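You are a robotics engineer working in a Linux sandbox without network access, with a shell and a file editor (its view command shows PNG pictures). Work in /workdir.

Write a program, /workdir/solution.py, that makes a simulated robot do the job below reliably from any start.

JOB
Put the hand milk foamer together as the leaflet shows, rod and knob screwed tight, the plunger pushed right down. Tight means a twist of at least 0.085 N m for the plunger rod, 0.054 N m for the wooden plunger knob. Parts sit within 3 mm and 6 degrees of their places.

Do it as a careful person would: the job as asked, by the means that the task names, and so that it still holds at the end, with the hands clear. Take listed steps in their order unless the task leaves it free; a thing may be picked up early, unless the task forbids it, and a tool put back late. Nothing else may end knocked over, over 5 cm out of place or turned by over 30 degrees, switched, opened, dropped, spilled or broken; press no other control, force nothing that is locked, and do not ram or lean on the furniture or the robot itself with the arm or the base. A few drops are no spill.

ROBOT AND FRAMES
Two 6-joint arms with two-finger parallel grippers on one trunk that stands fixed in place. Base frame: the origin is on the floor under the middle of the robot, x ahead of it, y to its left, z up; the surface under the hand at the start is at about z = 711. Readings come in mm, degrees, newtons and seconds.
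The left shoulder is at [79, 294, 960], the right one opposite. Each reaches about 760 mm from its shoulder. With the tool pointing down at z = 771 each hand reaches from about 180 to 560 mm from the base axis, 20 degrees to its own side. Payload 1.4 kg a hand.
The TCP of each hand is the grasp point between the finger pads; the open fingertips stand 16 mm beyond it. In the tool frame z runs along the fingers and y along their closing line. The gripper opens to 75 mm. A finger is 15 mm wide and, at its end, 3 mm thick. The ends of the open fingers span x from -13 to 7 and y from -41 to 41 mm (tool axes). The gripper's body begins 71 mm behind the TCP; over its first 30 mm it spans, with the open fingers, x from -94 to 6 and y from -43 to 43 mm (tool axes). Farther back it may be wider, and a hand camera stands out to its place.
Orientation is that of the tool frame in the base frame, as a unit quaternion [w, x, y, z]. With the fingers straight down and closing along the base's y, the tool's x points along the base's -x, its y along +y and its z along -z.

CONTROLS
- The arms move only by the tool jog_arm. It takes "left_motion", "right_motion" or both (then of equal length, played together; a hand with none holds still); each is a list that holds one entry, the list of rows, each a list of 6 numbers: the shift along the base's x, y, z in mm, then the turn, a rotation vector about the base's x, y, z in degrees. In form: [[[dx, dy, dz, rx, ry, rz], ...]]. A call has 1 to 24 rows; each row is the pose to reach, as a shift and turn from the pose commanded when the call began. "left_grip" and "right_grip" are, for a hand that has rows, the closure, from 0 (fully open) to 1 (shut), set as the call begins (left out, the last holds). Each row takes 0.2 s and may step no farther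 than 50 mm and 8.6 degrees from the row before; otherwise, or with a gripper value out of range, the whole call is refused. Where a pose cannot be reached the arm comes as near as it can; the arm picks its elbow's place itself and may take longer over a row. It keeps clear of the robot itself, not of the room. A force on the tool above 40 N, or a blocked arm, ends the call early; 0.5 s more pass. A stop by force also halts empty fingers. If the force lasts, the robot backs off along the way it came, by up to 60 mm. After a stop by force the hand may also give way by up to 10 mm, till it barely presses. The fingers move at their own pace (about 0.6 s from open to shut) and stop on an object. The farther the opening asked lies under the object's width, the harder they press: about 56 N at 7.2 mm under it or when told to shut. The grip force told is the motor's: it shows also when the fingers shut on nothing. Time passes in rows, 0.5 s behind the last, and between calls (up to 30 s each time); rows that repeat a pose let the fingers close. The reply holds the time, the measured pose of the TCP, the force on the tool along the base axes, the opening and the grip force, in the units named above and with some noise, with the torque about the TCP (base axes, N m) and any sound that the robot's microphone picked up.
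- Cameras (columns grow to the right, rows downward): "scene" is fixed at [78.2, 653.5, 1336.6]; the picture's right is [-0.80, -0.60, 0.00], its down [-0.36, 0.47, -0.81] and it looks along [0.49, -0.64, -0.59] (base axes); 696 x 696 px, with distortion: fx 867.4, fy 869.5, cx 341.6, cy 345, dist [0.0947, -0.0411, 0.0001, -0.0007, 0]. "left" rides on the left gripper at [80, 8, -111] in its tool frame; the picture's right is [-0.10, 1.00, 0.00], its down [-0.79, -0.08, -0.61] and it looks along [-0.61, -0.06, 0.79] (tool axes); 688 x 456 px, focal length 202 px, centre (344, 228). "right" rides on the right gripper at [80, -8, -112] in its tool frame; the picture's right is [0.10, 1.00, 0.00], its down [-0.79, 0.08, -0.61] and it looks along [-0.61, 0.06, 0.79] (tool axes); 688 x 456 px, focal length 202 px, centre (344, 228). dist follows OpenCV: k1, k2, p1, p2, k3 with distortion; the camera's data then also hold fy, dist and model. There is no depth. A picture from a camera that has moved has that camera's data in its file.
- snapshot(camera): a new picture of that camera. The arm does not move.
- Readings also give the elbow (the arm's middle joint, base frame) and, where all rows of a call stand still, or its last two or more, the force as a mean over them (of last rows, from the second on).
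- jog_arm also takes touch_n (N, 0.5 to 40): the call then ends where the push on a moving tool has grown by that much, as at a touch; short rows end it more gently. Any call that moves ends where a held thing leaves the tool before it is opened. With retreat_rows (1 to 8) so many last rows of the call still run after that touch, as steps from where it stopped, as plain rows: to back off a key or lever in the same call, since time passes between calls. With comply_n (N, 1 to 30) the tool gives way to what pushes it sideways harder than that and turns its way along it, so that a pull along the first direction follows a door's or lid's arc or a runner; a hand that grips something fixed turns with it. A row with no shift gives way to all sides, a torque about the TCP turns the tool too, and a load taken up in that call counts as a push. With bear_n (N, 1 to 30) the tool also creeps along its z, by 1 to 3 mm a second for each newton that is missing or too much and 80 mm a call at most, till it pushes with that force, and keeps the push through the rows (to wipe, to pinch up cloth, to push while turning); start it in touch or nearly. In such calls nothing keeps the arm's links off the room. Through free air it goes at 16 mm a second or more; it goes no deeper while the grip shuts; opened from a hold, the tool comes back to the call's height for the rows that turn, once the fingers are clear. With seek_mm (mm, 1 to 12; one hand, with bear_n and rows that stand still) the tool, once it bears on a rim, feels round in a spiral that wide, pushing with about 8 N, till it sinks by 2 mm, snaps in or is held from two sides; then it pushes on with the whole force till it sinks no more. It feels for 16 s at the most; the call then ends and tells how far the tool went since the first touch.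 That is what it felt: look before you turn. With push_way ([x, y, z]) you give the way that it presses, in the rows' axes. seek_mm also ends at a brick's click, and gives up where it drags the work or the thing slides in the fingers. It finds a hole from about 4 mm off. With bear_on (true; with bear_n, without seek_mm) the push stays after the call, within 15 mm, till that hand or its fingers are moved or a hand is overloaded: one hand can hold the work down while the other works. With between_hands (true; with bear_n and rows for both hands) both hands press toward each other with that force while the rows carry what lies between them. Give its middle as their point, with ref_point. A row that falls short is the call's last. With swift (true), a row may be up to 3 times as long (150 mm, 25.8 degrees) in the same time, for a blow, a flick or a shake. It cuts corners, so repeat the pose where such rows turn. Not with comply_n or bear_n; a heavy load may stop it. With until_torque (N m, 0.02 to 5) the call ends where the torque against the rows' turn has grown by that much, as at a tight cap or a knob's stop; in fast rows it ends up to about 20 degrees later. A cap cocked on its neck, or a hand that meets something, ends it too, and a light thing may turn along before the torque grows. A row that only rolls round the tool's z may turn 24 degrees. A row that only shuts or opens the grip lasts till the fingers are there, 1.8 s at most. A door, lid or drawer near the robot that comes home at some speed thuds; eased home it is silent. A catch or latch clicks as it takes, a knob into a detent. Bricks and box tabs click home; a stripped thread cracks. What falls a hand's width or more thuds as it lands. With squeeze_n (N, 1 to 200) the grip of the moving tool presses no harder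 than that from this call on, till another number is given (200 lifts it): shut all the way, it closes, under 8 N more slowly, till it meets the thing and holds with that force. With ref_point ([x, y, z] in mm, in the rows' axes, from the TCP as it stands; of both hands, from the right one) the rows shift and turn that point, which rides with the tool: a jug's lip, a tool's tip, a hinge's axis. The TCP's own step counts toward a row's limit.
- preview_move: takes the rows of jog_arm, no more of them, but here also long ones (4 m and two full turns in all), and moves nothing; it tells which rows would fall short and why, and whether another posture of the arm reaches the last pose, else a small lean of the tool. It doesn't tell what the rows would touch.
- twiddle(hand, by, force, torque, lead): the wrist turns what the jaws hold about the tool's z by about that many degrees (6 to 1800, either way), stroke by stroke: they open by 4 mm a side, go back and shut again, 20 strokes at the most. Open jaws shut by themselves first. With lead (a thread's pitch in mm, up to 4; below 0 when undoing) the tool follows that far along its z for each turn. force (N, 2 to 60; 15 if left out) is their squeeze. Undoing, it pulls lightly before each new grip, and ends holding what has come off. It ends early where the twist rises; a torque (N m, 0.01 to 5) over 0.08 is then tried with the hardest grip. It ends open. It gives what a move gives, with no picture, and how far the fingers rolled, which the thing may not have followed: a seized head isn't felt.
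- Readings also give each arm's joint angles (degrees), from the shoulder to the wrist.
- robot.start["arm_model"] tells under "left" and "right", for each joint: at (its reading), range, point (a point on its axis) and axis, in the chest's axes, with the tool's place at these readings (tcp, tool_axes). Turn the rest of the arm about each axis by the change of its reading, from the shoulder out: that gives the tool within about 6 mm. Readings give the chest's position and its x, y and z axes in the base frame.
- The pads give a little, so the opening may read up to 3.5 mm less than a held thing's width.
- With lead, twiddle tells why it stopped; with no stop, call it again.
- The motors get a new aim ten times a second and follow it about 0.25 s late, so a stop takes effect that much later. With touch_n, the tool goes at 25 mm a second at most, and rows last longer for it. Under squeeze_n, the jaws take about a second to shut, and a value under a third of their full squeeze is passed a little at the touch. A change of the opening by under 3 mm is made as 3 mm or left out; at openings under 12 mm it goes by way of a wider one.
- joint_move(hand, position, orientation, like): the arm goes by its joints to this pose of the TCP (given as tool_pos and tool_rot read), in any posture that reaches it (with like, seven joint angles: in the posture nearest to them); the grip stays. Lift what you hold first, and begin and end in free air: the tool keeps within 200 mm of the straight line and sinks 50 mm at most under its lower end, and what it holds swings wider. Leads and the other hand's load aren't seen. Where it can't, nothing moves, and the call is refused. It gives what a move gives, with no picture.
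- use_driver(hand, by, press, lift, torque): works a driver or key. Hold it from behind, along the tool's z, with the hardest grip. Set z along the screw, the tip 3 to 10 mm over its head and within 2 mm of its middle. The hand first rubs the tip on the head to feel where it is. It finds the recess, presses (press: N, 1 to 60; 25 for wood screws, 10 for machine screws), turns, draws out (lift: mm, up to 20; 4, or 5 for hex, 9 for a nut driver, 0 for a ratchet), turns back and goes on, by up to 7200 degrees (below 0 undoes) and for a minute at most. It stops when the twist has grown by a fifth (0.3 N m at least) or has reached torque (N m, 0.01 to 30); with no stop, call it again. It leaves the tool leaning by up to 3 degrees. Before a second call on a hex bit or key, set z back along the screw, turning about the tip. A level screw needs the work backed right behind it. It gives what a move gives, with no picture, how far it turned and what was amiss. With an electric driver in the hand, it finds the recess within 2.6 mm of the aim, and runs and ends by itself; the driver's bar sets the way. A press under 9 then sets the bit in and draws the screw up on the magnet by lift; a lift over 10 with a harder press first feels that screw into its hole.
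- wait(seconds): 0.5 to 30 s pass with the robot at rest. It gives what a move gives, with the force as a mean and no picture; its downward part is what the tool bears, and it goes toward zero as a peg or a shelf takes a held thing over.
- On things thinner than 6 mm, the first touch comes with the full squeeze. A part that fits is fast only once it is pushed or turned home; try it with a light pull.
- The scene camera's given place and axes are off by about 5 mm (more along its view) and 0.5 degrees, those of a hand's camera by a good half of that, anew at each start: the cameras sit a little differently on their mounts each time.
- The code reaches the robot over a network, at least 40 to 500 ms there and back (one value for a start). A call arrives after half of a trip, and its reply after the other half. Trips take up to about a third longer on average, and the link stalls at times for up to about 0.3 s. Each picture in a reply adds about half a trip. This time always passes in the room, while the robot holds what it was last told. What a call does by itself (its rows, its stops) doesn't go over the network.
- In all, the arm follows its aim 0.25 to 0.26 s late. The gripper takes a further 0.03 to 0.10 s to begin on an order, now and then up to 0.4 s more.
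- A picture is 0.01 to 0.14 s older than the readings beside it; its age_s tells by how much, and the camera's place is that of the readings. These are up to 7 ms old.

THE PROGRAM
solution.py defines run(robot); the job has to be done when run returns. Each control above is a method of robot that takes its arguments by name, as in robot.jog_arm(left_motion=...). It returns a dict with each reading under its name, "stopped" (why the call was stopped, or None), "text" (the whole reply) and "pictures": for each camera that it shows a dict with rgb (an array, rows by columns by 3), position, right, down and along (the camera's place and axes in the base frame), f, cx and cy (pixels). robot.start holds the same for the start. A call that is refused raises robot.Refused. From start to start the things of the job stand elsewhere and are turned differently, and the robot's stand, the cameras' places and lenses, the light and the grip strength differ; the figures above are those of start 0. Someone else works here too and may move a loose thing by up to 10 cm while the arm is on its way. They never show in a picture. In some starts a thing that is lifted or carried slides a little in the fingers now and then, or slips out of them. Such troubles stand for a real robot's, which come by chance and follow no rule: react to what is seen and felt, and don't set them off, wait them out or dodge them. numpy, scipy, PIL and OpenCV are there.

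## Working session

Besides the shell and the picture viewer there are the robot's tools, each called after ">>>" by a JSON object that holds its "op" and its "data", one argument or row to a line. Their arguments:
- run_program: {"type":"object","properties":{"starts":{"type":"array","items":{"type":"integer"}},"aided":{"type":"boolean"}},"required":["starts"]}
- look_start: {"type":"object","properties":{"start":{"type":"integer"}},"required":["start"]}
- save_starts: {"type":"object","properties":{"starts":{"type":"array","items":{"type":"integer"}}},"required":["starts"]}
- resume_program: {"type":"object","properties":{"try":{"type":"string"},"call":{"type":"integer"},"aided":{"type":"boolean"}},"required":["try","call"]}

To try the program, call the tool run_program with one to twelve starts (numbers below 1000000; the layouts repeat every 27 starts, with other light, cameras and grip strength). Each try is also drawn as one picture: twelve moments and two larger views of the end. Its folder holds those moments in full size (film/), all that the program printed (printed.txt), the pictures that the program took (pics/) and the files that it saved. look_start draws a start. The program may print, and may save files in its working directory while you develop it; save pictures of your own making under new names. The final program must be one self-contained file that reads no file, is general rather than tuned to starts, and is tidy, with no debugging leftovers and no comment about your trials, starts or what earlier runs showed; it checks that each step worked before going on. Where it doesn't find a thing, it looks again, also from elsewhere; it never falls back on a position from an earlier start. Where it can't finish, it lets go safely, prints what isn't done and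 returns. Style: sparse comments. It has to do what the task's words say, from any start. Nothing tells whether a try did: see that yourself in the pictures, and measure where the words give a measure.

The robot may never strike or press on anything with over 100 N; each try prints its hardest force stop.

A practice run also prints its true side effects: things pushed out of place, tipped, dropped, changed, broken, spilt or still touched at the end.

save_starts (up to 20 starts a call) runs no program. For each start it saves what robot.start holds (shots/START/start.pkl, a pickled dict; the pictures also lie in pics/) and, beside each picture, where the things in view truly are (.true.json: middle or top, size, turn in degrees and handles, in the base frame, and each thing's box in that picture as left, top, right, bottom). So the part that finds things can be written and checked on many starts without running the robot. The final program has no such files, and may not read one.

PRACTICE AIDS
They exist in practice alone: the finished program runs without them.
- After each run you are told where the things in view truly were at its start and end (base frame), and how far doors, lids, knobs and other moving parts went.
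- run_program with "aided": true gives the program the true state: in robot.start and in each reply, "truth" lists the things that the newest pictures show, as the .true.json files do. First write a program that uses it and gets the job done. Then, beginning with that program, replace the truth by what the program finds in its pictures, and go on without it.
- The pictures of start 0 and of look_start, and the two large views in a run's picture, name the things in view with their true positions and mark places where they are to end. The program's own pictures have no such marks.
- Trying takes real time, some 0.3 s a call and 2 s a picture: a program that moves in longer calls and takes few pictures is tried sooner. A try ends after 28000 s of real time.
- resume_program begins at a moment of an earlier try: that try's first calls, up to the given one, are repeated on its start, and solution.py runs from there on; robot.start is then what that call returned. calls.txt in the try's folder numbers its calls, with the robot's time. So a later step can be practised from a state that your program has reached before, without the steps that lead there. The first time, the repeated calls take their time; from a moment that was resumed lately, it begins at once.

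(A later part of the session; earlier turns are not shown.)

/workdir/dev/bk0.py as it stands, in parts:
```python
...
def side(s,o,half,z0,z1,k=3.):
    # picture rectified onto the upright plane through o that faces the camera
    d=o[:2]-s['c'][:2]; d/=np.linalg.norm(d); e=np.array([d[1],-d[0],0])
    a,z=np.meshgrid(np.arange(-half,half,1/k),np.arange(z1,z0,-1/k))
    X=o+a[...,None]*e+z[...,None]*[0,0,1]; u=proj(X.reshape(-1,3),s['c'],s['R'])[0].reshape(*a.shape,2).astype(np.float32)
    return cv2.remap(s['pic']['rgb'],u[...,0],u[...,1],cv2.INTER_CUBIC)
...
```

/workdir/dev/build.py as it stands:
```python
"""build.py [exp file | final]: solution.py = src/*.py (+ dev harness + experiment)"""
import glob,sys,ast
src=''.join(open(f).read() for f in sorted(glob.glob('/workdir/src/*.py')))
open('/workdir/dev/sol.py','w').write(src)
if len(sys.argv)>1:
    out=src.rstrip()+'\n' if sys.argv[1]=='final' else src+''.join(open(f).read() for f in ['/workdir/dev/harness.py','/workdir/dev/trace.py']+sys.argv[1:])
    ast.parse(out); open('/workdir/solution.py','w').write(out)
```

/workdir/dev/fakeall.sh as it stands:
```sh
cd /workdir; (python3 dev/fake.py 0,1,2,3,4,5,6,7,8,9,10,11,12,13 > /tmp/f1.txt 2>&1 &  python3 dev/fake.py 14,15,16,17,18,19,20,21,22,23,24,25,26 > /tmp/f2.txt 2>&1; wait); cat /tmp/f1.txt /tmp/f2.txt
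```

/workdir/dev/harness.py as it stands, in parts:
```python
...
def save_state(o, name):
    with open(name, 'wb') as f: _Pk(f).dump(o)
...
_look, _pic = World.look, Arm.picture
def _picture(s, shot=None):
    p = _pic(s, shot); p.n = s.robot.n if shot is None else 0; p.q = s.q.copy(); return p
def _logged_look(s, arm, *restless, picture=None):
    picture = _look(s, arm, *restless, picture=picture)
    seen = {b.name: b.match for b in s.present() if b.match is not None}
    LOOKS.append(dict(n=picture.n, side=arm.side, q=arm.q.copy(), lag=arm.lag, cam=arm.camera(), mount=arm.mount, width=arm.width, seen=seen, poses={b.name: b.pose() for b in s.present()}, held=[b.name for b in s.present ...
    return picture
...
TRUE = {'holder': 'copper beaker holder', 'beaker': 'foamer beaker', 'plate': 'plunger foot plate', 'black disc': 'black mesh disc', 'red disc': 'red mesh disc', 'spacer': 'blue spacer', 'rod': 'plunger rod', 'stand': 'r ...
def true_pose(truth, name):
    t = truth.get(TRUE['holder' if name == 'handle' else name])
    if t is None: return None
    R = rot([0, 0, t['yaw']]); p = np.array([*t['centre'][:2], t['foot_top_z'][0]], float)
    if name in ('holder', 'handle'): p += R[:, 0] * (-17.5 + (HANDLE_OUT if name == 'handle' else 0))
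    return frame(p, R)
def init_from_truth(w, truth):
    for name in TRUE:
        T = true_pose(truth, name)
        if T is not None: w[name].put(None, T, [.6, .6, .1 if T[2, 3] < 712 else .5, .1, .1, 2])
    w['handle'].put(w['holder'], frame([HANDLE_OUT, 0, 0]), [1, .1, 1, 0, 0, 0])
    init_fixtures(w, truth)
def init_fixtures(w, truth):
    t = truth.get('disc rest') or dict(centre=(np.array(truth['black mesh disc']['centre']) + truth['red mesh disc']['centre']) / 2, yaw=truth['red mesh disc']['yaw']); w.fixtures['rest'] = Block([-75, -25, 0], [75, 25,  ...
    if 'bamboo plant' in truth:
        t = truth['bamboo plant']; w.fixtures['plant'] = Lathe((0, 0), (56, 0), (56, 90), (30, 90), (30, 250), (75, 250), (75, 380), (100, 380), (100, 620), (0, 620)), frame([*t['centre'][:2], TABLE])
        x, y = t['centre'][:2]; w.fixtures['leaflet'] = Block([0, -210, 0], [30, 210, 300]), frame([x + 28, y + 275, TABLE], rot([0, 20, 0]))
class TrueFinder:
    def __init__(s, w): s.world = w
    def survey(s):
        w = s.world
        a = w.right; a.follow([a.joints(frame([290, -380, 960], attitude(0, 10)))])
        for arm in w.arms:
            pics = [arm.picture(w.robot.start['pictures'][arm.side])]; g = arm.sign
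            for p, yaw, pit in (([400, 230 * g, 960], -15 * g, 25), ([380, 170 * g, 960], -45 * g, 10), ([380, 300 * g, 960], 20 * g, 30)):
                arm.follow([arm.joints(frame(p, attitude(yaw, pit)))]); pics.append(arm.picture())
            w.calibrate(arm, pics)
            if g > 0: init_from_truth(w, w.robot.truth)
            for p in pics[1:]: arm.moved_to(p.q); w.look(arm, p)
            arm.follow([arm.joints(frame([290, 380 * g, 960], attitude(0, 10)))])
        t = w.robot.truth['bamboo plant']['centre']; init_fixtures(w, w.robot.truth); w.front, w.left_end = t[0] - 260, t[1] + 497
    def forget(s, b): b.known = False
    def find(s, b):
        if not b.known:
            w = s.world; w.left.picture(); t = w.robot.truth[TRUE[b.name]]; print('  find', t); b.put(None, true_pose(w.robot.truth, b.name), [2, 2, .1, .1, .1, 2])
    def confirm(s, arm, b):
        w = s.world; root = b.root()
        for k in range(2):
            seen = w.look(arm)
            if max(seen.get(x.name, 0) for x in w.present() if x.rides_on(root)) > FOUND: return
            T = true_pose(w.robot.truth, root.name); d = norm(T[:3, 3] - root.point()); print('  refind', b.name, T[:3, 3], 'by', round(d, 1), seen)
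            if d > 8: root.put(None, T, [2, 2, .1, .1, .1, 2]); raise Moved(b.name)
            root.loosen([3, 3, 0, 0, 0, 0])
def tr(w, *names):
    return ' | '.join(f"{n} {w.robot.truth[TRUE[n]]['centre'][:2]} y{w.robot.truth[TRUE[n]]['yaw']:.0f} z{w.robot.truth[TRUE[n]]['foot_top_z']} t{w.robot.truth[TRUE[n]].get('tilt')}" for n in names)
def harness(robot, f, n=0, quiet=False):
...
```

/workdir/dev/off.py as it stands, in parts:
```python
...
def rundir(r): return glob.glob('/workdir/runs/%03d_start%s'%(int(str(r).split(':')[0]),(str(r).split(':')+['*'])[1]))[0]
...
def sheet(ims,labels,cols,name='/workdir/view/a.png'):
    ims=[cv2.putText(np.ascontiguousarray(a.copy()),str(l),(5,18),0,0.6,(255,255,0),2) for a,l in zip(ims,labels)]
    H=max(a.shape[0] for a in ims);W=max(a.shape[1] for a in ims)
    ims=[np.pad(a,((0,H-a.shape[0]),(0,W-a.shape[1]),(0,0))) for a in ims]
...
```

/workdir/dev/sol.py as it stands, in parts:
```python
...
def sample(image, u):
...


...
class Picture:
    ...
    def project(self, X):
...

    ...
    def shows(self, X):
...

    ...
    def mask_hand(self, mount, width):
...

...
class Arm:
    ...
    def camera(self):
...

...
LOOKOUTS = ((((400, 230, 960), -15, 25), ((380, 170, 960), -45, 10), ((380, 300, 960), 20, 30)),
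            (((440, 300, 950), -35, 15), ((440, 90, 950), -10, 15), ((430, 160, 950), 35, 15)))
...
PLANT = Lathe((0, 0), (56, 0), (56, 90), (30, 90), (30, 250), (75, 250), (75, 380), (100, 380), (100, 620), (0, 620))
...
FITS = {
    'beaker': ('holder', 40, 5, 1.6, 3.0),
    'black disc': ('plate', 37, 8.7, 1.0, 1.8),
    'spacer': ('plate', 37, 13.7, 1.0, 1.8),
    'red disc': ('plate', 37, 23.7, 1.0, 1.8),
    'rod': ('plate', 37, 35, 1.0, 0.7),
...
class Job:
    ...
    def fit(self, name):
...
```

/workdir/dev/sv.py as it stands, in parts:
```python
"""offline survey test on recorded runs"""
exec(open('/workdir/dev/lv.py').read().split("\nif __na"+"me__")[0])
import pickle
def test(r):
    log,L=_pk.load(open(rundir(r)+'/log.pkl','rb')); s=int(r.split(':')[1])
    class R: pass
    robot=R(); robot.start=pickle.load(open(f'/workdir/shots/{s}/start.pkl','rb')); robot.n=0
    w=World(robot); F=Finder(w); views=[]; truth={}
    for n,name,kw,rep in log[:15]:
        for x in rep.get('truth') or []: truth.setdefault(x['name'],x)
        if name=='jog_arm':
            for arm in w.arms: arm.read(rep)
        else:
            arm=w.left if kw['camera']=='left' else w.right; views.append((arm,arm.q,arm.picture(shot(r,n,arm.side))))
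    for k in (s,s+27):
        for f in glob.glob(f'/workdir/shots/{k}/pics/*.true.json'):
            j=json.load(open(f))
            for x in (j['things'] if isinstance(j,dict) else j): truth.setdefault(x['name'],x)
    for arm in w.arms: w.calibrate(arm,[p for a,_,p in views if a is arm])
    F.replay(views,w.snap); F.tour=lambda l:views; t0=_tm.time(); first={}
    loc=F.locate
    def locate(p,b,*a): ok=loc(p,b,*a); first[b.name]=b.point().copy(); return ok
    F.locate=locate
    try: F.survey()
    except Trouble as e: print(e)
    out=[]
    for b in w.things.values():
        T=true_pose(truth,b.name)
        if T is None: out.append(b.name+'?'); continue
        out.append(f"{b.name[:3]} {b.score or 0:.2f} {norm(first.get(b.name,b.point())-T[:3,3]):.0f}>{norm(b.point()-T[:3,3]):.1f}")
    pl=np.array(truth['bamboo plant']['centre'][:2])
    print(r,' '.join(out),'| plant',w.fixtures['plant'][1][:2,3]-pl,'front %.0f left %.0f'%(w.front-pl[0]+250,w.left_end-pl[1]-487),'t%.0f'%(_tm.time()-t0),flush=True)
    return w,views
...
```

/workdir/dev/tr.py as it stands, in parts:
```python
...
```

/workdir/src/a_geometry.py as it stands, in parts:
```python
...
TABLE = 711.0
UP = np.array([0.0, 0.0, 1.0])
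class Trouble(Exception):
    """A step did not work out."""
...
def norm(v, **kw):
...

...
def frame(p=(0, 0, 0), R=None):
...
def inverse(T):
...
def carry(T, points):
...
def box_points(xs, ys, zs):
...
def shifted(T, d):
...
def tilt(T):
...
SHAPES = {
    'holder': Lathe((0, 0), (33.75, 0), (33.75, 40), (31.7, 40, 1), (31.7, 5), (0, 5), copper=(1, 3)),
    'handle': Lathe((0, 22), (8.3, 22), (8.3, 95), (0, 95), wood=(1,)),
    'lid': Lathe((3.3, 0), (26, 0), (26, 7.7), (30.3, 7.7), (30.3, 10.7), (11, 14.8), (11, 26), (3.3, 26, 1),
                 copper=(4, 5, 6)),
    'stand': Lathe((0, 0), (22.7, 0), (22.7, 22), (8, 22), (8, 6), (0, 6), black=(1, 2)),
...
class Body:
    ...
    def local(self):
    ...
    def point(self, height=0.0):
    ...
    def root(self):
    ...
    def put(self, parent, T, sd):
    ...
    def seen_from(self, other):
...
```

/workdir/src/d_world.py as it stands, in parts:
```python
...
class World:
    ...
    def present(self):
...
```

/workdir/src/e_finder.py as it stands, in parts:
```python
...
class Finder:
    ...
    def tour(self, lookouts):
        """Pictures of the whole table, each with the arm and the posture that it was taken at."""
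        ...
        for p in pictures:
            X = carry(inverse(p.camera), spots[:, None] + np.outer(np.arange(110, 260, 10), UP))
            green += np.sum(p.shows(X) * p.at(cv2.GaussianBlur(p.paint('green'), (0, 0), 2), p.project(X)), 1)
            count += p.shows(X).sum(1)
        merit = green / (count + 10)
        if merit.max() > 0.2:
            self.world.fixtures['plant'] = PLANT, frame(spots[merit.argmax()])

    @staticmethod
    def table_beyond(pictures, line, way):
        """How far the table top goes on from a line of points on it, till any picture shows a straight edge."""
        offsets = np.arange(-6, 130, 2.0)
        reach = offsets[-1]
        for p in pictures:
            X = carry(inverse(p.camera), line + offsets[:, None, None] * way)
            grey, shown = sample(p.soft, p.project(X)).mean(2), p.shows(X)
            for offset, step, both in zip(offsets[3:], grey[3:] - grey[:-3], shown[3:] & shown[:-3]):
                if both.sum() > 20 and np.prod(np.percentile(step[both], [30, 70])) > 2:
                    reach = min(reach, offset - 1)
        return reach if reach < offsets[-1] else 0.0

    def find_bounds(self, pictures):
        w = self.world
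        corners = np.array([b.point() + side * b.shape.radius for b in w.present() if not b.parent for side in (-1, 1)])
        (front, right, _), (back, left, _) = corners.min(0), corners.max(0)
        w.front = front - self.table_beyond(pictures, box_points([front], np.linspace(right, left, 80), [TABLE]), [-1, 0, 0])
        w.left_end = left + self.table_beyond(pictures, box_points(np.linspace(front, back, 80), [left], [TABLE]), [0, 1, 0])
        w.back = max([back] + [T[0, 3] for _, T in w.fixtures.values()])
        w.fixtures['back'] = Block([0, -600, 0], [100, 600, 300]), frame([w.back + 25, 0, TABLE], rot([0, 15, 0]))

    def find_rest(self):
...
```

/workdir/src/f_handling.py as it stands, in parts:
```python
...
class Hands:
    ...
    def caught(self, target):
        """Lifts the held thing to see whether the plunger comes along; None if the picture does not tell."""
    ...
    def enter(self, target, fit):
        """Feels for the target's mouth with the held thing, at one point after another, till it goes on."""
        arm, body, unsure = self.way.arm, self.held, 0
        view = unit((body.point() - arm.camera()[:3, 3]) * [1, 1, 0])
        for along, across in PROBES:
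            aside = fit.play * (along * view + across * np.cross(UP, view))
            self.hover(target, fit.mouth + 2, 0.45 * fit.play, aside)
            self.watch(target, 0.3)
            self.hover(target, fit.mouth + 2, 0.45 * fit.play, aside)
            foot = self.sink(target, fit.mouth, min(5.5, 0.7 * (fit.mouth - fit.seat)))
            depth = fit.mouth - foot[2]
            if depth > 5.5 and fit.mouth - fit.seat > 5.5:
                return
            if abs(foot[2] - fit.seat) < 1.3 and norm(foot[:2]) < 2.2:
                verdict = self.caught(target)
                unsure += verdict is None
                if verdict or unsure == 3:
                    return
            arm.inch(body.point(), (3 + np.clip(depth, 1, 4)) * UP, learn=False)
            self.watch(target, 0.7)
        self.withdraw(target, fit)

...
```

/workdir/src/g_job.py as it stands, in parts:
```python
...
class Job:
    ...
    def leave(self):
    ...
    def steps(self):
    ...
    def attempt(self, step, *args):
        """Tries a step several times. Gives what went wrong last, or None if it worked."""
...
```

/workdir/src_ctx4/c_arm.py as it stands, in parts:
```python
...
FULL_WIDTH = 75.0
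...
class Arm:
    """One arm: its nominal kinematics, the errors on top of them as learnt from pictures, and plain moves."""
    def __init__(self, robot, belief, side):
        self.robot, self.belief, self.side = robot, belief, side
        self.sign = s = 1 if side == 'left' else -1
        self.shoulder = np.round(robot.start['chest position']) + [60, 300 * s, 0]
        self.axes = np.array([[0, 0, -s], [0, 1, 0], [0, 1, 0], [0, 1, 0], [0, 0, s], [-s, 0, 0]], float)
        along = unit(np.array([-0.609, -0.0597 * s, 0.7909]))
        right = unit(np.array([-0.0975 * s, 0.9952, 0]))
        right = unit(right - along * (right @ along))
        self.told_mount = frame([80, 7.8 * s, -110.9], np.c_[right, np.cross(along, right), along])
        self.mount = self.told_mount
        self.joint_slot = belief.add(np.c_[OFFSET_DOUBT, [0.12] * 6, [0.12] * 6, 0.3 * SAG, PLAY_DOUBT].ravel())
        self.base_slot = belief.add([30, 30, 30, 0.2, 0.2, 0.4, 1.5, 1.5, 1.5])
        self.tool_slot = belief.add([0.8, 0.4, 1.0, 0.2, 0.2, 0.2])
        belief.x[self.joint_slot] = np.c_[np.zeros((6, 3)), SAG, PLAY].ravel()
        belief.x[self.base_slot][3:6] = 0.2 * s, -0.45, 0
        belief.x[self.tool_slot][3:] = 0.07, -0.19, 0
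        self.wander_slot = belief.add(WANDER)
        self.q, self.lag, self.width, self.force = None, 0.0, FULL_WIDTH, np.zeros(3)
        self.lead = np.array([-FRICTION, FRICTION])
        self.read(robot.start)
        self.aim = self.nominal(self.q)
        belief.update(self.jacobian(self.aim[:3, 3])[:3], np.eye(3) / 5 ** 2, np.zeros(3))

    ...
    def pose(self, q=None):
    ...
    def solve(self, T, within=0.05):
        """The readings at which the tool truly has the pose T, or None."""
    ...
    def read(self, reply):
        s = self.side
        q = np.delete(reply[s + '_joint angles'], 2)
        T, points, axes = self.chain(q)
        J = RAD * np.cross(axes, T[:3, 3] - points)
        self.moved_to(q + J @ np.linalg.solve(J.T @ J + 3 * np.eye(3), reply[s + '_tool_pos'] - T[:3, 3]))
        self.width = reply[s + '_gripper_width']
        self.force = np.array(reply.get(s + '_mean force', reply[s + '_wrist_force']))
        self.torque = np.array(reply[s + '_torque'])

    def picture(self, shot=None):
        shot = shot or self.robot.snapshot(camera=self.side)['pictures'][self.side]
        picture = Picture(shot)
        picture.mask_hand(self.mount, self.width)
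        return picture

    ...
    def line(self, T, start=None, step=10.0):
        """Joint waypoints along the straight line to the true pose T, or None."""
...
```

```bash
cd /workdir; python3 - <<'E'
def sub(p, a, b, n=1):
    s=open(p).read(); assert s.count(a)>=1, (p,a); assert n!=1 or s.count(a)==1,(p,a,s.count(a)); open(p,'w').write(s.replace(a,b))
H='src/f_handling.py'
sub(H,"""            depth = fit.mouth - foot[2]
            if depth > 5.5 and fit.mouth - fit.seat > 5.5:
                return
            if abs(foot[2] - fit.seat) < 1.3 and norm(foot[:2]) < 2.2:
                verdict = self.caught(target)
                unsure += verdict is None
                if verdict or unsure == 3:
                    return
""","""            depth, short, off = fit.mouth - foot[2], foot[2] - fit.seat, norm(foot[:2])
            if depth > 5.5 and fit.mouth - fit.seat > 5.5:
                return
            if short < 2.2 and off < 2.6:
                verdict = self.caught(target)
                unsure += verdict is None and short < 1.1 and off < 1.8
                if verdict or unsure == 3:
                    return
""")
C='src/c_arm.py'
sub(C,"self.q, self.lag, self.width, self.force = None, 0.0, FULL_WIDTH, np.zeros(3)","self.q, self.lag, self.width, self.torque = None, 0.0, FULL_WIDTH, np.zeros(3)")
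sub(C,"        self.force = np.array(reply.get(s + '_mean force', reply[s + '_wrist_force']))\n","")
sub(C,"""    def picture(self, shot=None):
        shot = shot or self.robot.snapshot(camera=self.side)['pictures'][self.side]
        picture = Picture(shot)
""","""    def picture(self):
        picture = Picture(self.robot.snapshot(camera=self.side)['pictures'][self.side])
""")
p='dev/harness.py'; s=open(p).read()
a=s.index("def _picture("); b=s.index("def _logged_look")
s=s[:a]+'''def _picture(s, shot=None):
    if shot is None: p = _pic(s)
    else: p = Picture(shot); p.mask_hand(s.mount, s.width)
    p.n = s.robot.n if shot is None else 0; p.q = s.q.copy(); return p
'''+s[b:]
a=s.index("class TrueFinder"); b=s.index("def tr(w")
s=s[:a]+s[b:]
open(p,'w').write(s)
E
cat > dev/trace.py <<'E'
def _wrap(cls, name, after):
    f = getattr(cls, name)
    def g(s, *a, **k):
        r = f(s, *a, **k); after(s, r, *a, **k); return r
    setattr(cls, name, g)
def _T(w, n): return true_pose(w.robot.truth, n) if n in TRUE or n == 'handle' else None
def _v(v, d=0): return '(' + ','.join(f'{x:.{d}f}' for x in v) + ')'
def _t(w, n):
    T = _T(w, n); t = w.robot.truth.get(TRUE.get(n)) or {}
    return '' if T is None else f"@{_v(T[:3, 3])}" + (f"t{t['tilt']}" if t.get('tilt') else '')
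def _r(w, a, b):
    A, B = _T(w, a), _T(w, b)
    return '' if A is None or B is None else 't' + _v(A[:3, 3] - B[:3, 3])
def _m(*bs): return 'm' + ','.join('-' if b.match is None else '%.0f' % (100 * b.match) for b in bs)
def _s(b): return 's-' if b.score is None else 's%.0f' % (100 * b.score)
def _p(s, *a): print(f'[{(s.world if hasattr(s, "world") else s).robot.n}]', *a)
_wrap(Finder, 'survey', lambda s, r: _p(s, 'survey err', ' '.join('%.0f' % norm(b.point() - _T(s.world, b.name)[:3, 3]) if _T(s.world, b.name) is not None else '?' for b in s.world.things.values()), 'bounds', _v([s.world.front, s.world.back, s.world.left_end])))
_wrap(Finder, 'locate', lambda s, r, p, b, least, near=None: (s.world.robot.n > 20 or not r) and _p(s, 'LOCATE', b.name, r, len(p), _v(b.point()), _s(b), _m(b), _t(s.world, b.name)))
_wrap(Hands, 'take', lambda s, r, b, way: _p(s, 'took', b.name, way.part.name[:3], way.arm.side[0] + str(way.pitch), 'w', way.arm.width, 'tilt%.0f' % tilt(b.pose()), _m(b), _s(b), _t(s.world, b.name)))
_wrap(Hands, 'bring', lambda s, r, *a: r and _p(s, 'brought', _v(s.held.point()), 'tilt%.0f' % tilt(s.held.pose()), _m(s.held), _s(s.held), _t(s.world, s.held.name)))
def _down(s, spots, f=Hands.set_down):
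    b = s.held; f(s, spots); _p(s, 'down', b.name, _v(s.spot.point()), _v(b.point()), _t(s.world, b.name))
Hands.set_down = _down
_wrap(Hands, 'watch', lambda s, r, t, d, *a: _p(s, ' w%.1f' % d, s.held.name[:3], 'b' + _v(s.held.point() - t.point(), 1), _r(s.world, s.held.name, t.name), _m(s.held, t), _s(t.root()), _t(s.world, t.name)))
_wrap(World, 'compare', lambda s, r, *a: _p(s, ' COMPARE stay %.2f risen %.2f' % tuple(r), _t(s, 'plate')))
_wrap(Job, 'fit', lambda s, r, n: _p(s, 'fitted', n, _v(s.world[n].local()[:3, 3], 1), _r(s.world, n, FITS[n].target), _m(s.world[n]), _t(s.world, n)))
_wrap(Hands, 'sweep', lambda s, r, b, *a: _p(s, 'sweep', b.name, r and (r[0], r[1].side, '%.0f' % (180 - tilt(r.grip)))))
def _rel(w, n):
    t = w.robot.truth; o = {'rod': 'plate', 'knob': 'rod'}[n]
    return (t[TRUE[n]]['yaw'] - t[TRUE[o]]['yaw']) % 360 if t else 0
_wrap(Job, 'turn', lambda s, r, sw, F, a: _p(s, ' stroke', sw.part.name, F, '%.0f tw%.2f' % r, 'z%.1f' % sw.part.local()[2, 3], _m(sw.part), _s(sw.part.root()), 'rel%.0f' % _rel(s.world, sw.part.name), _t(s.world, sw.part.name)))
def cp(j, tag=''):
    save_state(j, f'cp{j.world.robot.n}.pkl'); print(f'== cp {j.world.robot.n} {tag} t={j.world.robot.t}')
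E
cat > dev/xa.py <<'E'
def exp(robot, j=None, first=0):
    j = j or Job(robot)
    for i, (label, step, *args) in list(enumerate(j.steps()))[first:]:
        j.step = i; cp(j, f'{i} {label}')
        trouble = j.attempt(step, *args)
        if trouble: break
    left = j.attempt(j.leave)
    print(f'FAILED {label}: {trouble}' if trouble else 'ALL DONE', left or '')
def run(robot): harness(robot, exp, quiet=True)
E
cat > dev/fake.py <<'E'
"""offline planning test with an ideal robot: python3 dev/fake.py 0,1,2 [v]"""
import sys,pickle,json,glob,time,os,subprocess
os.chdir('/workdir'); src=''.join(open(f).read() for f in sorted(glob.glob('src/*.py')))+open('dev/harness.py').read()
exec(compile(src,'sol','exec'))
V=len(sys.argv)>2
def truth_of(s):
    t={}
    for k in (s+27,s):
        for f in glob.glob(f'shots/{k}/pics/*.true.json'):
            j=json.load(open(f)); j=j['things'] if isinstance(j,dict) else j
            for x in j: t[x['name']]=x
    return t
class R:
    Refused=KeyboardInterrupt
    def __init__(s,n): s.start=pickle.load(open(f'shots/{n}/start.pkl','rb')); s.truth=truth_of(n); s.n=0; s.t=0
def follow(s,way,*a,**k):
    if 'width' in k: s.width=k['width']
    s.q=way[-1]; return dict(stopped=None)
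def inch(s,at,shift,turn=(0,0,0),**k):
    H=JOB.hands
    if H.held and H.held.name in THREADS and JOB.world[FITS[H.held.name].target].known:
        f=FITS[H.held.name]; p=H.held.seen_from(JOB.world[f.target])
        if norm(p[:2])<5: shift=np.r_[shift[:2],max(shift[2],f.seat-p[2])]
    q=s.solve(shifted(s.pose(),shift))
    if q is None: raise Trouble('inch')
    s.q=q
def grip(s,width,**k): s.width=width
def shut(s,arm,part,width,sq): arm.width=width
Arm.follow,Arm.inch,Arm.grip,Arm.lean,Hands.shut=follow,inch,grip,lambda *a,**k:0,shut
Arm.picture=lambda s:None
def look(s,arm,*a,**k):
    for b in s.present(): b.match=1.; b.score=.5
World.look=look; World.snap=lambda *a,**k:None; World.compare=lambda *a:(0,1); World.calibrate=lambda *a:0
def survey(s):
    w=s.world; t=w.robot.truth
    if 'bamboo plant' not in t: t['bamboo plant']=dict(centre=PLANTS[N%27])
    s.tour(LOOKOUTS[0])
    init_from_truth(w,t); w.fixtures={}
    if not w['stand'].known: w['stand'].put(None,shifted(w['rod'].pose(),-6*UP),np.ones(6))
    w['rod'].put(w['stand'],frame(6*UP),np.ones(6))
    for a in w.arms: a.torque=np.array([0,0,.2])
    x,y=t['bamboo plant']['centre'][:2]; w.fixtures['plant']=PLANT,frame([x-18,y+5,TABLE])
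    Finder.table_beyond=staticmethod(lambda p,line,way: max(0,(line[0,0]-(x-250)-12) if way[0] else (y+487-25-line[0,1])))
    s.find_bounds([]); s.find_rest()
Finder.survey=survey
PLANTS={20:(630,-187),25:(680,-137),26:(680,-187)}
_take,_down,_sweep,_bring=Hands.take,Hands.set_down,Hands.sweep,Hands.bring
def take(s,b,way): OUT.append(f'{b.name[:3]}{"H" if way.part.name=="handle" else ""}:{way.arm.side[0].upper()}{way.pitch}/{way.merit:.0f}'); _take(s,b,way)
def down(s,spots): b=s.held; _down(s,spots); OUT.append('>(%d,%d)'%tuple(b.point()[:2]))
def sweep(s,*a): r=_sweep(s,*a); OUT.append(f'~{r[1].side[0]}{r[0]}p{180-tilt(r.grip):.0f}' if r else '~NONE'); return r
Hands.take,Hands.set_down,Hands.sweep=take,down,sweep
for N in (range(27) if sys.argv[1]=='all' else eval('['+sys.argv[1]+']')):
    OUT=[]; t0=time.time(); JOB=Job(R(N))
    try:
        for label,f,*a in JOB.steps(): f(*a)
        JOB.leave()
    except Trouble as e:
        OUT.append(f'FAIL {label}: {e}')
        if V: print(_tb.format_exc()[-600:])
    print(N,' '.join(OUT),f'[{time.time()-t0:.0f}s]',flush=True)
E
timeout 300 python3 dev/fake.py 0,4 v
```

```text
0 holH:L30/32 >(465,183) bea:L15/34 pla:L0/35 >(434,287) bla:L0/31 spa:L0/36 red:L15/28 rod:L45/29 ~l210p0 ~l120p20 pla:L30/32 lid:L15/34 kno:L45/29 ~l210p0 [24s]
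Traceback (most recent call last):
  File "/workdir/dev/fake.py", line 55, in <module>
    for label,f,*a in JOB.steps(): f(*a)
                                   ~^^^^
  File "sol", line 1681, in station
Trouble: there is no room to build on the plate

4 holH:R45/32 >(484,-328) bea:L45/-19 >(552,-36) bea:R30/31 FAIL setting out the foot plate: there is no room to build on the plate [10s]
```

```bash
cd /workdir; bash dev/fakeall.sh | cut -c1-200; python3 dev/tr.py | cut -c1-220 | head -30
```

```text
0 holH:L30/32 >(465,183) bea:L15/34 pla:L0/35 >(434,287) bla:L0/31 spa:L0/36 red:L15/28 rod:L45/29 ~l210p0 ~l120p20 pla:L30/32 lid:L15/34 kno:L45/29 ~l210p0 [24s]
1 FAIL setting out the holder: there is no room to build on the holder [4s]
2 holH:R30/32 >(441,-328) bea:L15/-16 >(438,0) bea:R15/34 bla:R30/26 spa:R30/32 red:L45/23 rod:R45/25 ~l210p0 ~l50p20 pla:R30/32 lid:R45/29 kno:R0/24 ~r210p0 [28s]
3 bea:L15/34 pla:L45/27 >(432,225) bla:L0/27 spa:L0/32 red:L30/25 rod:L30/31 ~l210p0 ~l50p20 pla:L30/32 lid:L15/33 kno:L30/32 ~l180p15 [20s]
4 holH:R45/32 >(484,-328) bea:L45/-19 >(552,-36) bea:R30/31 FAIL setting out the foot plate: there is no room to build on the plate [9s]
5 holH:R45/32 >(441,-338) bea:L30/-17 >(546,37) bea:R45/29 bla:L0/29 spa:L15/34 red:L30/26 rod:L45/29 ~l210p0 ~l60p20 pla:R45/29 lid:L0/-12 >(438,144) lid:R30/32 kno:R30/29 ~r210p0 [25s]
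6 holH:L45/-19 >(491,-123) bea:L45/29 bla:L0/28 spa:L0/35 red:L30/26 rod:L45/29 ~l210p0 ~l50p20 pla:L45/26 lid:L45/29 kno:R45/25 ~r170p15 [19s]
7 holH:L45/-18 >(599,138) FAIL setting out the holder: the holder is still too far away [5s]
8 holH:L15/36 >(439,230) bea:L15/34 bla:L0/28 spa:L0/32 red:L0/26 rod:L30/32 ~l210p0 ~l40p20 pla:L30/32 lid:L45/28 kno:L30/32 ~l210p0 [24s]
9 holH:R45/32 >(437,-266) bea:L30/-17 >(518,13) bea:R30/32 bla:L30/26 spa:L0/36 red:L45/24 rod:L45/26 ~l210p0 ~l40p20 pla:R30/32 lid:R45/24 kno:R45/27 ~r210p15 [23s]
10 holH:R45/31 >(391,-338) bea:L15/-14 >(508,37) bea:R30/32 bla:L0/29 spa:L15/32 red:R15/28 rod:L45/29 ~l210p0 ~l70p20 pla:R30/32 lid:R45/28 kno:R15/34 ~r210p0 [32s]
11 holH:L15/36 >(491,262) bea:L45/29 pla:L30/-17 >(484,-113) bla:R30/25 spa:R45/29 red:R15/27 rod:L45/29 ~r200p15 ~r30p20 pla:L45/29 lid:L15/34 kno:L45/29 ~l210p0 [19s]
12 holH:R45/28 >(391,-312) bea:L15/-14 >(531,99) bea:R45/28 bla:L0/31 spa:L0/35 red:L15/29 rod:L30/31 ~l210p0 ~l70p20 pla:R30/28 lid:R45/25 kno:R15/31 ~r210p0 [32s]
13 holH:R45/32 >(429,-328) bea:L30/-17 >(450,0) bea:R15/34 bla:R30/26 spa:L0/35 red:L45/22 rod:R30/32 ~l210p0 ~l40p20 pla:R30/31 lid:R45/29 kno:R15/32 ~r210p0 [28s]
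14 holH:L30/34 >(441,122) bea:L15/34 bla:R45/23 spa:L0/30 red:R0/26 rod:R45/28 ~l210p0 ~NONE pla:L30/32 lid:L30/30 kno:R45/29 ~l210p0 [21s]
15 holH:R45/31 >(513,-339) bea:L30/-17 FAIL the beaker in the holder: there is no clear way for the right hand [9s]
16 holH:L30/35 >(391,21) bea:L15/33 pla:R15/22 >(396,-331) bla:R30/25 spa:R45/28 red:R0/30 rod:R30/27 FAIL the rod on the stud: there is no clear way for the right hand [25s]
17 holH:L45/29 >(501,175) bea:L30/32 pla:L15/34 >(434,75) bla:L30/25 spa:L15/34 red:R30/25 rod:R45/28 ~l210p0 ~NONE pla:L30/32 lid:L45/29 kno:R45/21 FAIL the knob on the rod: the right arm cannot reac
18 holH:R15/37 >(391,0) bea:L15/34 pla:R45/25 >(384,-87) bla:R45/22 spa:R30/13 FAIL the spacer on the stud: there is no clear way for the right hand [17s]
19 holH:R45/28 >(424,-314) bea:L30/-17 >(481,37) bea:R30/32 bla:L30/26 spa:L30/32 red:R30/25 rod:R30/32 ~l210p0 ~l50p20 pla:R30/32 lid:R45/29 kno:R15/34 ~r210p0 [26s]
20 holH:R45/29 >(441,-326) bea:L15/-15 >(533,121) bea:R45/28 pla:L0/37 >(434,101) bla:L15/28 spa:L0/34 red:R30/26 rod:R30/32 ~l210p0 ~l50p20 pla:R30/32 lid:R45/29 kno:R15/31 ~r210p0 [27s]
21 holH:R30/34 >(459,-54) bea:L30/32 pla:R0/33 >(380,61) bla:R30/26 spa:L0/34 red:R0/28 rod:R45/28 ~l210p0 ~l70p20 pla:R30/32 lid:L30/32 kno:R15/33 ~r160p15 [29s]
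22 holH:L15/35 >(441,31) bea:L15/34 pla:R0/33 >(374,-273) bla:R15/28 spa:R45/27 red:R0/30 rod:R30/31 ~r210p15 ~r50p20 pla:R30/32 lid:L30/32 kno:R30/32 ~l160p15 [29s]
23 holH:R45/27 >(441,-312) bea:L30/-17 >(438,-128) bea:R15/34 bla:L0/31 spa:L15/34 red:L15/28 rod:L30/31 ~l210p0 ~l60p20 pla:R45/29 lid:L0/-12 >(438,170) lid:R45/29 kno:R15/34 ~r210p0 [26s]
24 holH:L30/34 >(441,112) bea:L15/34 pla:R0/31 >(434,-336) bla:R0/28 spa:R45/28 red:R0/30 rod:R30/32 ~r210p0 ~r40p20 pla:R45/29 lid:L15/33 kno:R45/29 ~l210p0 [28s]
25 holH:R45/31 >(491,-312) bea:L45/-19 >(488,-212) bea:R15/34 bla:L30/26 spa:L15/33 red:R45/24 rod:L45/29 ~l210p0 ~l40p20 pla:R45/28 lid:L0/-12 >(488,146) lid:R45/29 kno:R15/32 ~r210p0 [22s]
26 holH:R45/12 >(491,-332) bea:L30/-17 >(548,175) bea:L15/-14 >(548,175) bea:L15/-14 >(547,175) FAIL the beaker in the holder: the beaker cannot be brought to its place [8s]
0 hold(563,164,-8) beak(513,299) plat(420,278) disc(422,25) disc(423,-67) spac(409,109) lid(520,59) rod(565,-12) knob(467,-151) plan(630,-137)
1 hold(614,17,145) beak(614,177) plat(496,32) disc(504,-105) disc(495,-197) spac(483,118) lid(510,221) rod(618,-87) knob(512,-292) -
2 hold(538,85,172) beak(560,194) plat(433,84) disc(475,-85) disc(473,-177) spac(409,-133) lid(443,183) rod(600,-99) knob(491,-269) plan(630,-237)
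3 hold(519,171,2) beak(549,261) plat(416,205) disc(430,84) disc(429,-8) spac(518,339) lid(453,300) rod(553,60) knob(440,-135) -
4 hold(610,-7,123) beak(651,181) plat(492,17) disc(479,-94) disc(499,-184) spac(570,171) lid(465,144) rod(610,-111) knob(509,-274) -
5 hold(556,39,90) beak(601,218) plat(447,138) disc(445,26) disc(457,-65) spac(534,124) lid(477,236) rod(581,-60) knob(422,-247) plan(630,-187)
6 hold(602,150,-3) beak(617,248) plat(493,240) disc(494,83) disc(492,-9) spac(507,176) lid(479,364) rod(604,65) knob(497,-192) -
7 hold(617,137,-4) beak(582,250) plat(481,191) disc(479,84) disc(484,-8) spac(559,64) lid(478,325) rod(661,56) knob(509,-135) plan(680,-87)
8 hold(520,152,-153) beak(501,298) plat(407,156) disc(383,54) disc(400,-37) spac(469,58) lid(391,293) rod(475,-7) knob(386,-133) plan(580,-137)
9 hold(560,89,-57) beak(597,217) plat(450,76) disc(456,-78) disc(456,-170) spac(397,166) lid(474,223) rod(585,-61) knob(450,-349) plan(630,-187)
10 hold(533,55,88) beak(539,181) plat(405,88) disc(410,15) disc(401,-77) spac(385,143) lid(430,219) rod(531,-51) knob(421,-179) plan(580,-187)
11 hold(542,257,-151) beak(654,352) plat(605,144) disc(484,62) disc(483,-30) spac(486,161) lid(534,366) rod(584,41) knob(497,-169) -
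12 hold(548,99,92) beak(518,278) plat(431,136) disc(421,38) disc(419,-54) spac(371,118) lid(420,254) rod(497,1) knob(411,-119) plan(580,-137)
13 hold(564,43,128) beak(597,165) plat(453,99) disc(446,-127) disc(444,-219) spac(389,-37) lid(451,193) rod(523,-64) knob(514,-379) plan(630,-237)
14 hold(563,-23,-176) beak(445,202) plat(441,41) disc(426,-94) disc(423,-186) spac(558,200) lid(558,101) rod(561,-109) knob(478,-310) plan(630,-237)
15 hold(540,30,81) beak(569,203) plat(434,83) disc(459,-95) disc(464,-187) spac(509,185) lid(424,256) rod(565,-62) knob(436,-291) plan(630,-187)
16 hold(531,51,-125) beak(536,228) plat(416,111) disc(399,-74) disc(408,-166) spac(454,164) lid(409,242) rod(516,-57) knob(377,-270) plan(580,-187)
17 hold(574,-12,-41) beak(591,104) plat(421,-24) disc(451,-105) disc(447,-197) spac(480,47) lid(425,143) rod(565,-112) knob(454,-349) plan(630,-237)
18 hold(505,-57,-79) beak(448,57) plat(383,-73) disc(409,-171) disc(404,-263) spac(551,-144) lid(422,164) rod(494,-155) knob(431,-363) plan(580,-287)
19 hold(576,56,-16) beak(572,219) plat(441,99) disc(456,-52) disc(462,-143) spac(384,-168) lid(471,196) rod(549,-36) knob(395,-219) plan(630,-187)
20 hold(584,96,-70) beak(561,216) plat(422,58) disc(450,-40) disc(464,-131) spac(486,40) lid(448,192) rod(558,-31) knob(469,-204) -
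21 hold(501,-67,-31) beak(507,131) plat(389,17) disc(398,-131) disc(398,-223) spac(347,-65) lid(405,157) rod(515,-162) knob(368,-331) plan(580,-287)
22 hold(526,43,107) beak(537,159) plat(358,58) disc(410,-82) disc(390,-172) spac(501,-75) lid(423,152) rod(560,-69) knob(411,-333) plan(580,-237)
23 hold(555,93,-8) beak(567,197) plat(460,180) disc(445,55) disc(451,-36) spac(570,283) lid(464,284) rod(532,-9) knob(462,-194) plan(630,-137)
24 hold(553,66,18) beak(539,216) plat(431,27) disc(482,-89) disc(476,-181) spac(610,-35) lid(435,206) rod(556,-101) knob(470,-287) plan(630,-237)
25 hold(614,87,176) beak(644,207) plat(493,164) disc(510,20) disc(499,-71) spac(523,96) lid(511,276) rod(618,-4) knob(495,-149) -
26 hold(633,48,-65) beak(576,207) plat(488,117) disc(486,-31) disc(486,-123) spac(537,35) lid(486,251) rod(613,-61) knob(496,-188) -
27 hold(563,164,-8) beak(513,299) plat(420,278) disc(422,25) disc(423,-67) spac(409,109) lid(520,59) rod(565,-12) knob(467,-151) plan(630,-137)
28 hold(614,17,145) beak(614,177) plat(496,32) disc(504,-105) disc(495,-197) spac(483,118) lid(510,221) rod(618,-87) knob(512,-292) plan(680,-237)
29 hold(538,85,172) beak(560,194) plat(433,84) disc(475,-85) disc(473,-177) spac(409,-133) lid(443,183) rod(600,-99) knob(491,-269) plan(630,-237)
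```

```bash
cd /workdir; cat > dev/sv2.py <<'E'
exec(open('/workdir/dev/sv.py').read().split("\nif __na"+"me__")[0])
for s in sys.argv[2].split(','):
    w,views=test(f'{sys.argv[1]}:{s}'); P=[p for _,_,p in views]
    for p in P: p.maps={}
    t={}
    for k in (int(s),int(s)+27):
        for f in glob.glob(f'/workdir/shots/{k}/pics/*.true.json'):
            j=json.load(open(f))
            for x in (j['things'] if isinstance(j,dict) else j): t.setdefault(x['name'],x)
    for e in _pk.load(open(rundir(f'{sys.argv[1]}:{s}')+'/log.pkl','rb'))[0][:15]:
        for x in e[3].get('truth') or []: t.setdefault(x['name'],x)
    _pk.dump(([dict(rgb=p.rgb,f=p.f,centre=p.centre,camera=p.camera,free=p.free) for p in P],{b.name:b.pose() for b in w.present()},t['bamboo plant']['centre']),open(f'/tmp/sv_{s}.pkl','wb'))
E
(timeout 560 python3 dev/sv2.py 30 0,1,2,3,4,6 > /tmp/a.txt 2>&1 & sleep 2; timeout 560 python3 dev/sv2.py 30 7,9,11,13,17,21 > /tmp/b.txt 2>&1; wait); ls /tmp/sv_*.pkl | wc -l
cat > dev/sv3.py <<'E'
exec(open('/workdir/dev/off.py').read().split("\nif __na"+"me__")[0])
def load(s):
    D,poses,plant=_pk.load(open(f'/tmp/sv_{s}.pkl','rb')); P=[]
    for d in D:
        p=Picture(dict(rgb=d['rgb'],f=d['f'],cx=d['centre'][0]+.5,cy=d['centre'][1]+.5)); p.camera,p.free=d['camera'],d['free']; P.append(p)
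    return P,poses,plant
if __name__=='__main__':
    ims=[];L=[]
    for s in sys.argv[1].split(','):
        P,poses,pl=load(s)
        for i,p in enumerate(P):
            X=box_points(np.arange(pl[0]+60,pl[0]-330,-2.),np.arange(560,-560,-2.),[TABLE]).reshape(195,560,3); Y=carry(inverse(p.camera),X)
            im=np.clip(sample(p.tone,p.project(Y))*p.shows(Y)[...,None],0,255).astype(np.uint8); im[155,::8]=255,0,0; im[::8,int((560-pl[1]-487)/2)]=255,0,0
            ims.append(im); L.append(f'{s}/{i}')
    sheet(ims,L,3)
E
python3 dev/sv3.py 1,11
```

```text
12
```

View /workdir/view/a.png

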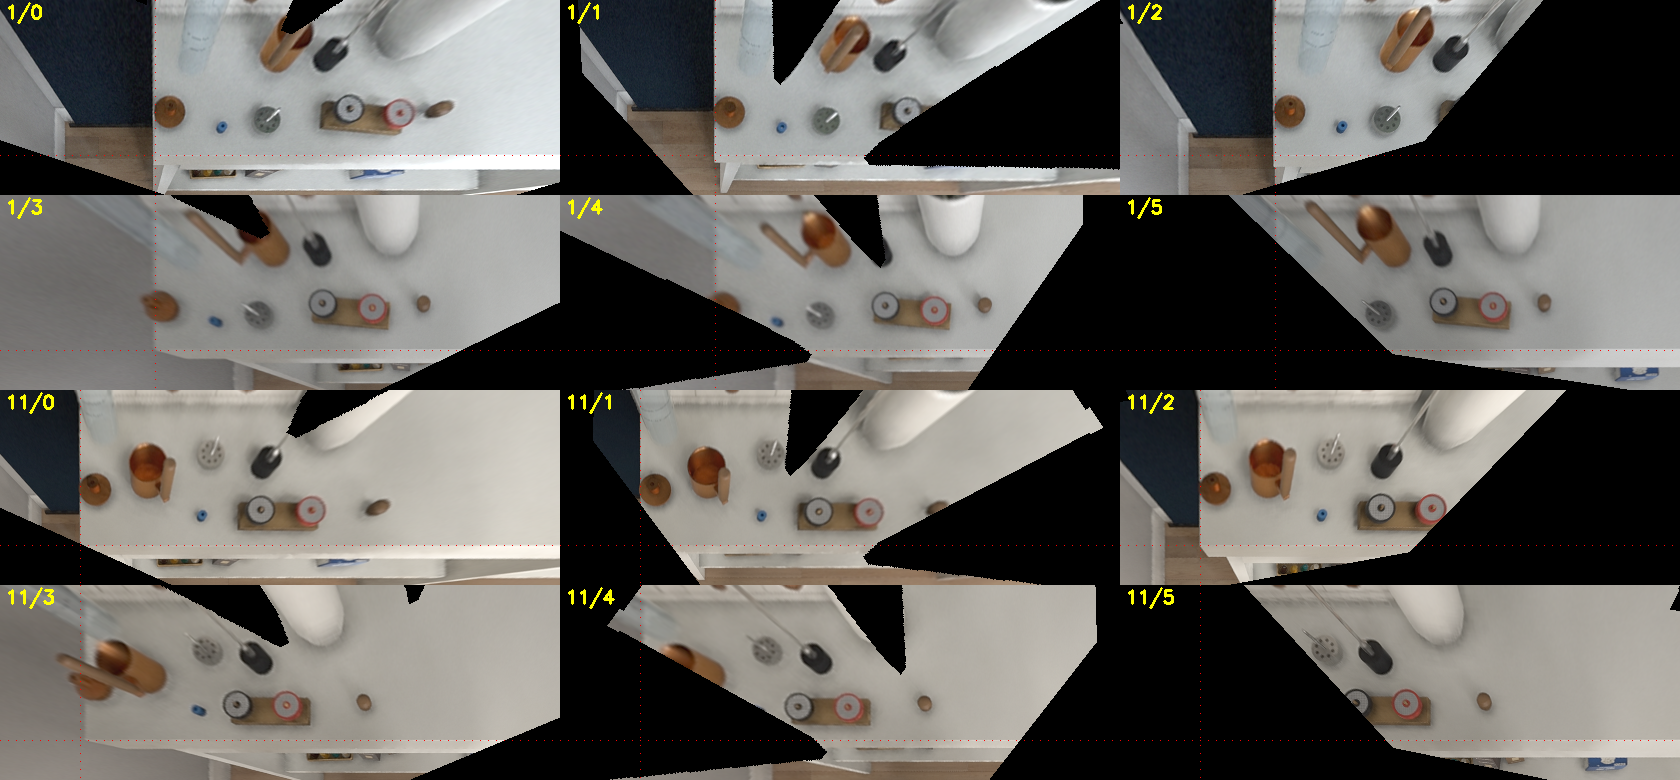

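```bash
cd /workdir; cat > dev/sv4.py <<'E'
exec(open('/workdir/dev/sv3.py').read().split("\nif __na"+"me__")[0])
for s in [0,1,2,3,4,6,7,9,11,13,17,21]:
    P,poses,pl=load(s); ys=[T[1,3] for T in poses.values()]; out=[]
    for p in P:
        xs=np.arange(pl[0]-200,pl[0]-310,-2.); X=box_points(xs,np.linspace(min(ys)-60,max(ys),120),[TABLE]).reshape(len(xs),120,3); Y=carry(inverse(p.camera),X)
        g=sample(p.soft,p.project(Y)).mean(2); sh=p.shows(Y)
        st=np.where(sh[3:]&sh[:-3],g[3:]-g[:-3],np.nan); ok=np.sum(~np.isnan(st),1)>30
        m=np.array([np.nanmedian(r) if o else 0 for r,o in zip(st,ok)]); a=np.abs(m)
        out.append(' '.join(f'{xs[i]-3-pl[0]+250:.0f}:{m[i]:.0f}' for i in range(1,len(a)-1) if a[i]>=a[i-1] and a[i]>a[i+1] and a[i]>1.2)[:22])
    print(s,pl[0],' | '.join(out))
print([p.camera[:3,3].round() for p in P])
E
python3 dev/sv4.py 2>&1 | grep -v Warn
```

```text
0 630.0 19:8 -1:20 -15:-20 -21 | 25:3 21:4 13:4 -1:14 - | 19:6 13:5 1:13 -5:-4 - | 19:5 15:5 -1:12 -13:-3 | 21:3 13:3 9:2 -1:15 -9 | 
1 680.0 45:6 41:6 3:10 -17:15  | 41:4 33:1 1:7 -17:-44  | 37:3 3:9 -3:-10 | 45:5 5:6 -9:1 -17:5 -2 | 45:4 29:2 3:9 -7:4 -13 | 43:5 5:8 -11:3 -19:8 -
2 630.0 -5:18 -17:-13 -23:3 -4 | 45:3 33:5 29:5 -5:14 - |  | 1:10 -3:10 -9:2 -15:-3 | -1:13 -9:-26 -21:-14 - | 
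3 630.0 37:2 31:3 27:3 19:4 3: | 39:4 27:9 17:3 13:3 1: | 43:5 33:3 23:2 19:2 15 | 45:2 41:2 27:2 23:2 15 | 41:1 29:3 23:2 13:1 1: | 
4 680.0 45:2 39:4 33:5 23:2 19 | 35:5 23:4 17:2 11:1 -1 | 43:3 39:3 33:3 21:2 -1 | 31:3 19:2 1:12 -19:6 - | 43:2 27:4 15:1 -1:14 - | 43:2 37:3 31:5 23:2 1:
6 680.0 41:4 3:8 -7:2 -17:17 - | 41:10 31:7 1:8 -13:8 - | 39:14 35:10 31:10 3:9  | 41:3 27:2 3:9 -15:8 -2 | 43:4 3:9 -7:1 -13:-37  | 41:2 3:8 -3:-5 -7:2 -1
7 680.0 43:1 37:3 25:7 3:13 -3 | 45:2 27:15 17:9 1:12 - | 37:4 25:11 3:15 -3:-8  | 27:5 21:4 3:9 -19:9 -2 | 27:1 3:8 -9:3 -15:-53  | 27:1 17:1 3:5 -3:-4 -7
9 630.0 -1:18 -9:5 -15:-21 -21 | 45:1 -1:12 -9:-2 -19:- |  | 5:10 1:10 -3:2 -7:2 -1 | 43:2 3:11 -7:-24 -19:3 | 45:1
11 680.0 1:9 -17:15 -27:-50 -39 | 35:1 1:11 -11:2 -17:-1 | 45:2 3:10 -3:-6 -23:11 | 3:9 -15:6 -25:-12 | 31:4 21:1 3:9 -15:-36  | 3:7 -3:-4 -23:16 -31:-
13 630.0 43:3 1:23 -7:10 -13:-3 | 41:4 35:2 31:2 25:1 15 |  | 43:2 37:2 5:9 1:9 -3:3 | 43:2 35:2 3:12 -7:-27  | 5:25
17 630.0 45:4 37:3 25:2 1:21 -7 | 43:2 35:2 31:3 23:3 17 |  | 43:3 31:2 27:2 23:2 3: | 45:5 39:5 29:3 3:12 -9 | 45:2
21 580.0 39:11 35:10 1:33 -15:- | 43:6 39:8 33:6 17:1 1: |  | 41:10 1:15 -5:-26 -23: | 41:7 35:5 31:5 1:22 -3 | 
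[array([ 279.,  262., 1031.]), array([ 307.,  242., 1060.]), array([ 256.,  256., 1018.]), array([ 280., -266., 1025.]), array([ 304., -242., 1052.]), array([ 258., -259., 1020.])]
```

```bash
cd /workdir; python3 - <<'E'
F='src/e_finder.py'; s=open(F).read()
a=s.index("    @staticmethod\n    def table_beyond"); b=s.index("    def find_bounds")
s=s[:a]+'''    @staticmethod
    def table_beyond(pictures, line, way):
        """How far the table top goes on from a line of points on it: to the first long edge that the pictures agree on."""
        offsets, votes = np.arange(-8, 130, 2.0), 0
        for p in pictures:
            X = carry(inverse(p.camera), line + offsets[:, None, None] * way)
            grey, shown = sample(p.soft, p.project(X)).mean(2), p.shows(X)
            steps = np.array([np.median(step[both]) if both.sum() > 30 else 0
                              for step, both in zip(grey[3:] - grey[:-3], shown[3:] & shown[:-3])])
            votes += np.clip(steps, -10, 10)
        votes = np.abs(votes)
        return offsets[np.argmax(votes > 0.8 * votes.max())] + 3 if votes.max() > 15 else 0.0

'''+s[b:]
open(F,'w').write(s)
E
cat > dev/sv5.py <<'E'
exec(open('/workdir/dev/sv3.py').read().split("\nif __na"+"me__")[0])
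for s in [0,1,2,3,4,6,7,9,11,13,17,21]:
    P,poses,pl=load(s); c=np.array([T[:3,3]+k*SHAPES[n].radius for n,T in poses.items() for k in (-1,1) if n not in('handle','rod')]); (front,right,_),(back,left,_)=c.min(0),c.max(0)
    f=front-Finder.table_beyond(P,box_points([front],np.linspace(right-150,left,120),[TABLE]),[-1,0,0])
    l=left+Finder.table_beyond(P,box_points(np.linspace(f+10,back,80),[left],[TABLE]),[0,1,0])
    print(s,'front %.0f (things %.0f) left %.0f (things %.0f)'%(f-pl[0]+250,front-pl[0]+250,l-pl[1]-487,left-pl[1]-487))
E
python3 dev/sv5.py
```

```text
0 front 2 (things 13) left -5 (things -22)
1 front 4 (things 39) left -1 (things 4)
2 front -1 (things 18) left -3 (things -26)
3 front 3 (things 10) left -2 (things -51)
4 front 1 (things 2) left -9 (things -46)
6 front 4 (things 19) left -0 (things -1)
7 front 4 (things 17) left -2 (things -43)
9 front 1 (things 6) left -4 (things -47)
11 front 4 (things 27) left -3 (things -2)
13 front 5 (things 2) left 3 (things -24)
17 front 4 (things 15) left -1 (things -76)
21 front 3 (things 8) left -4 (things -13)
```

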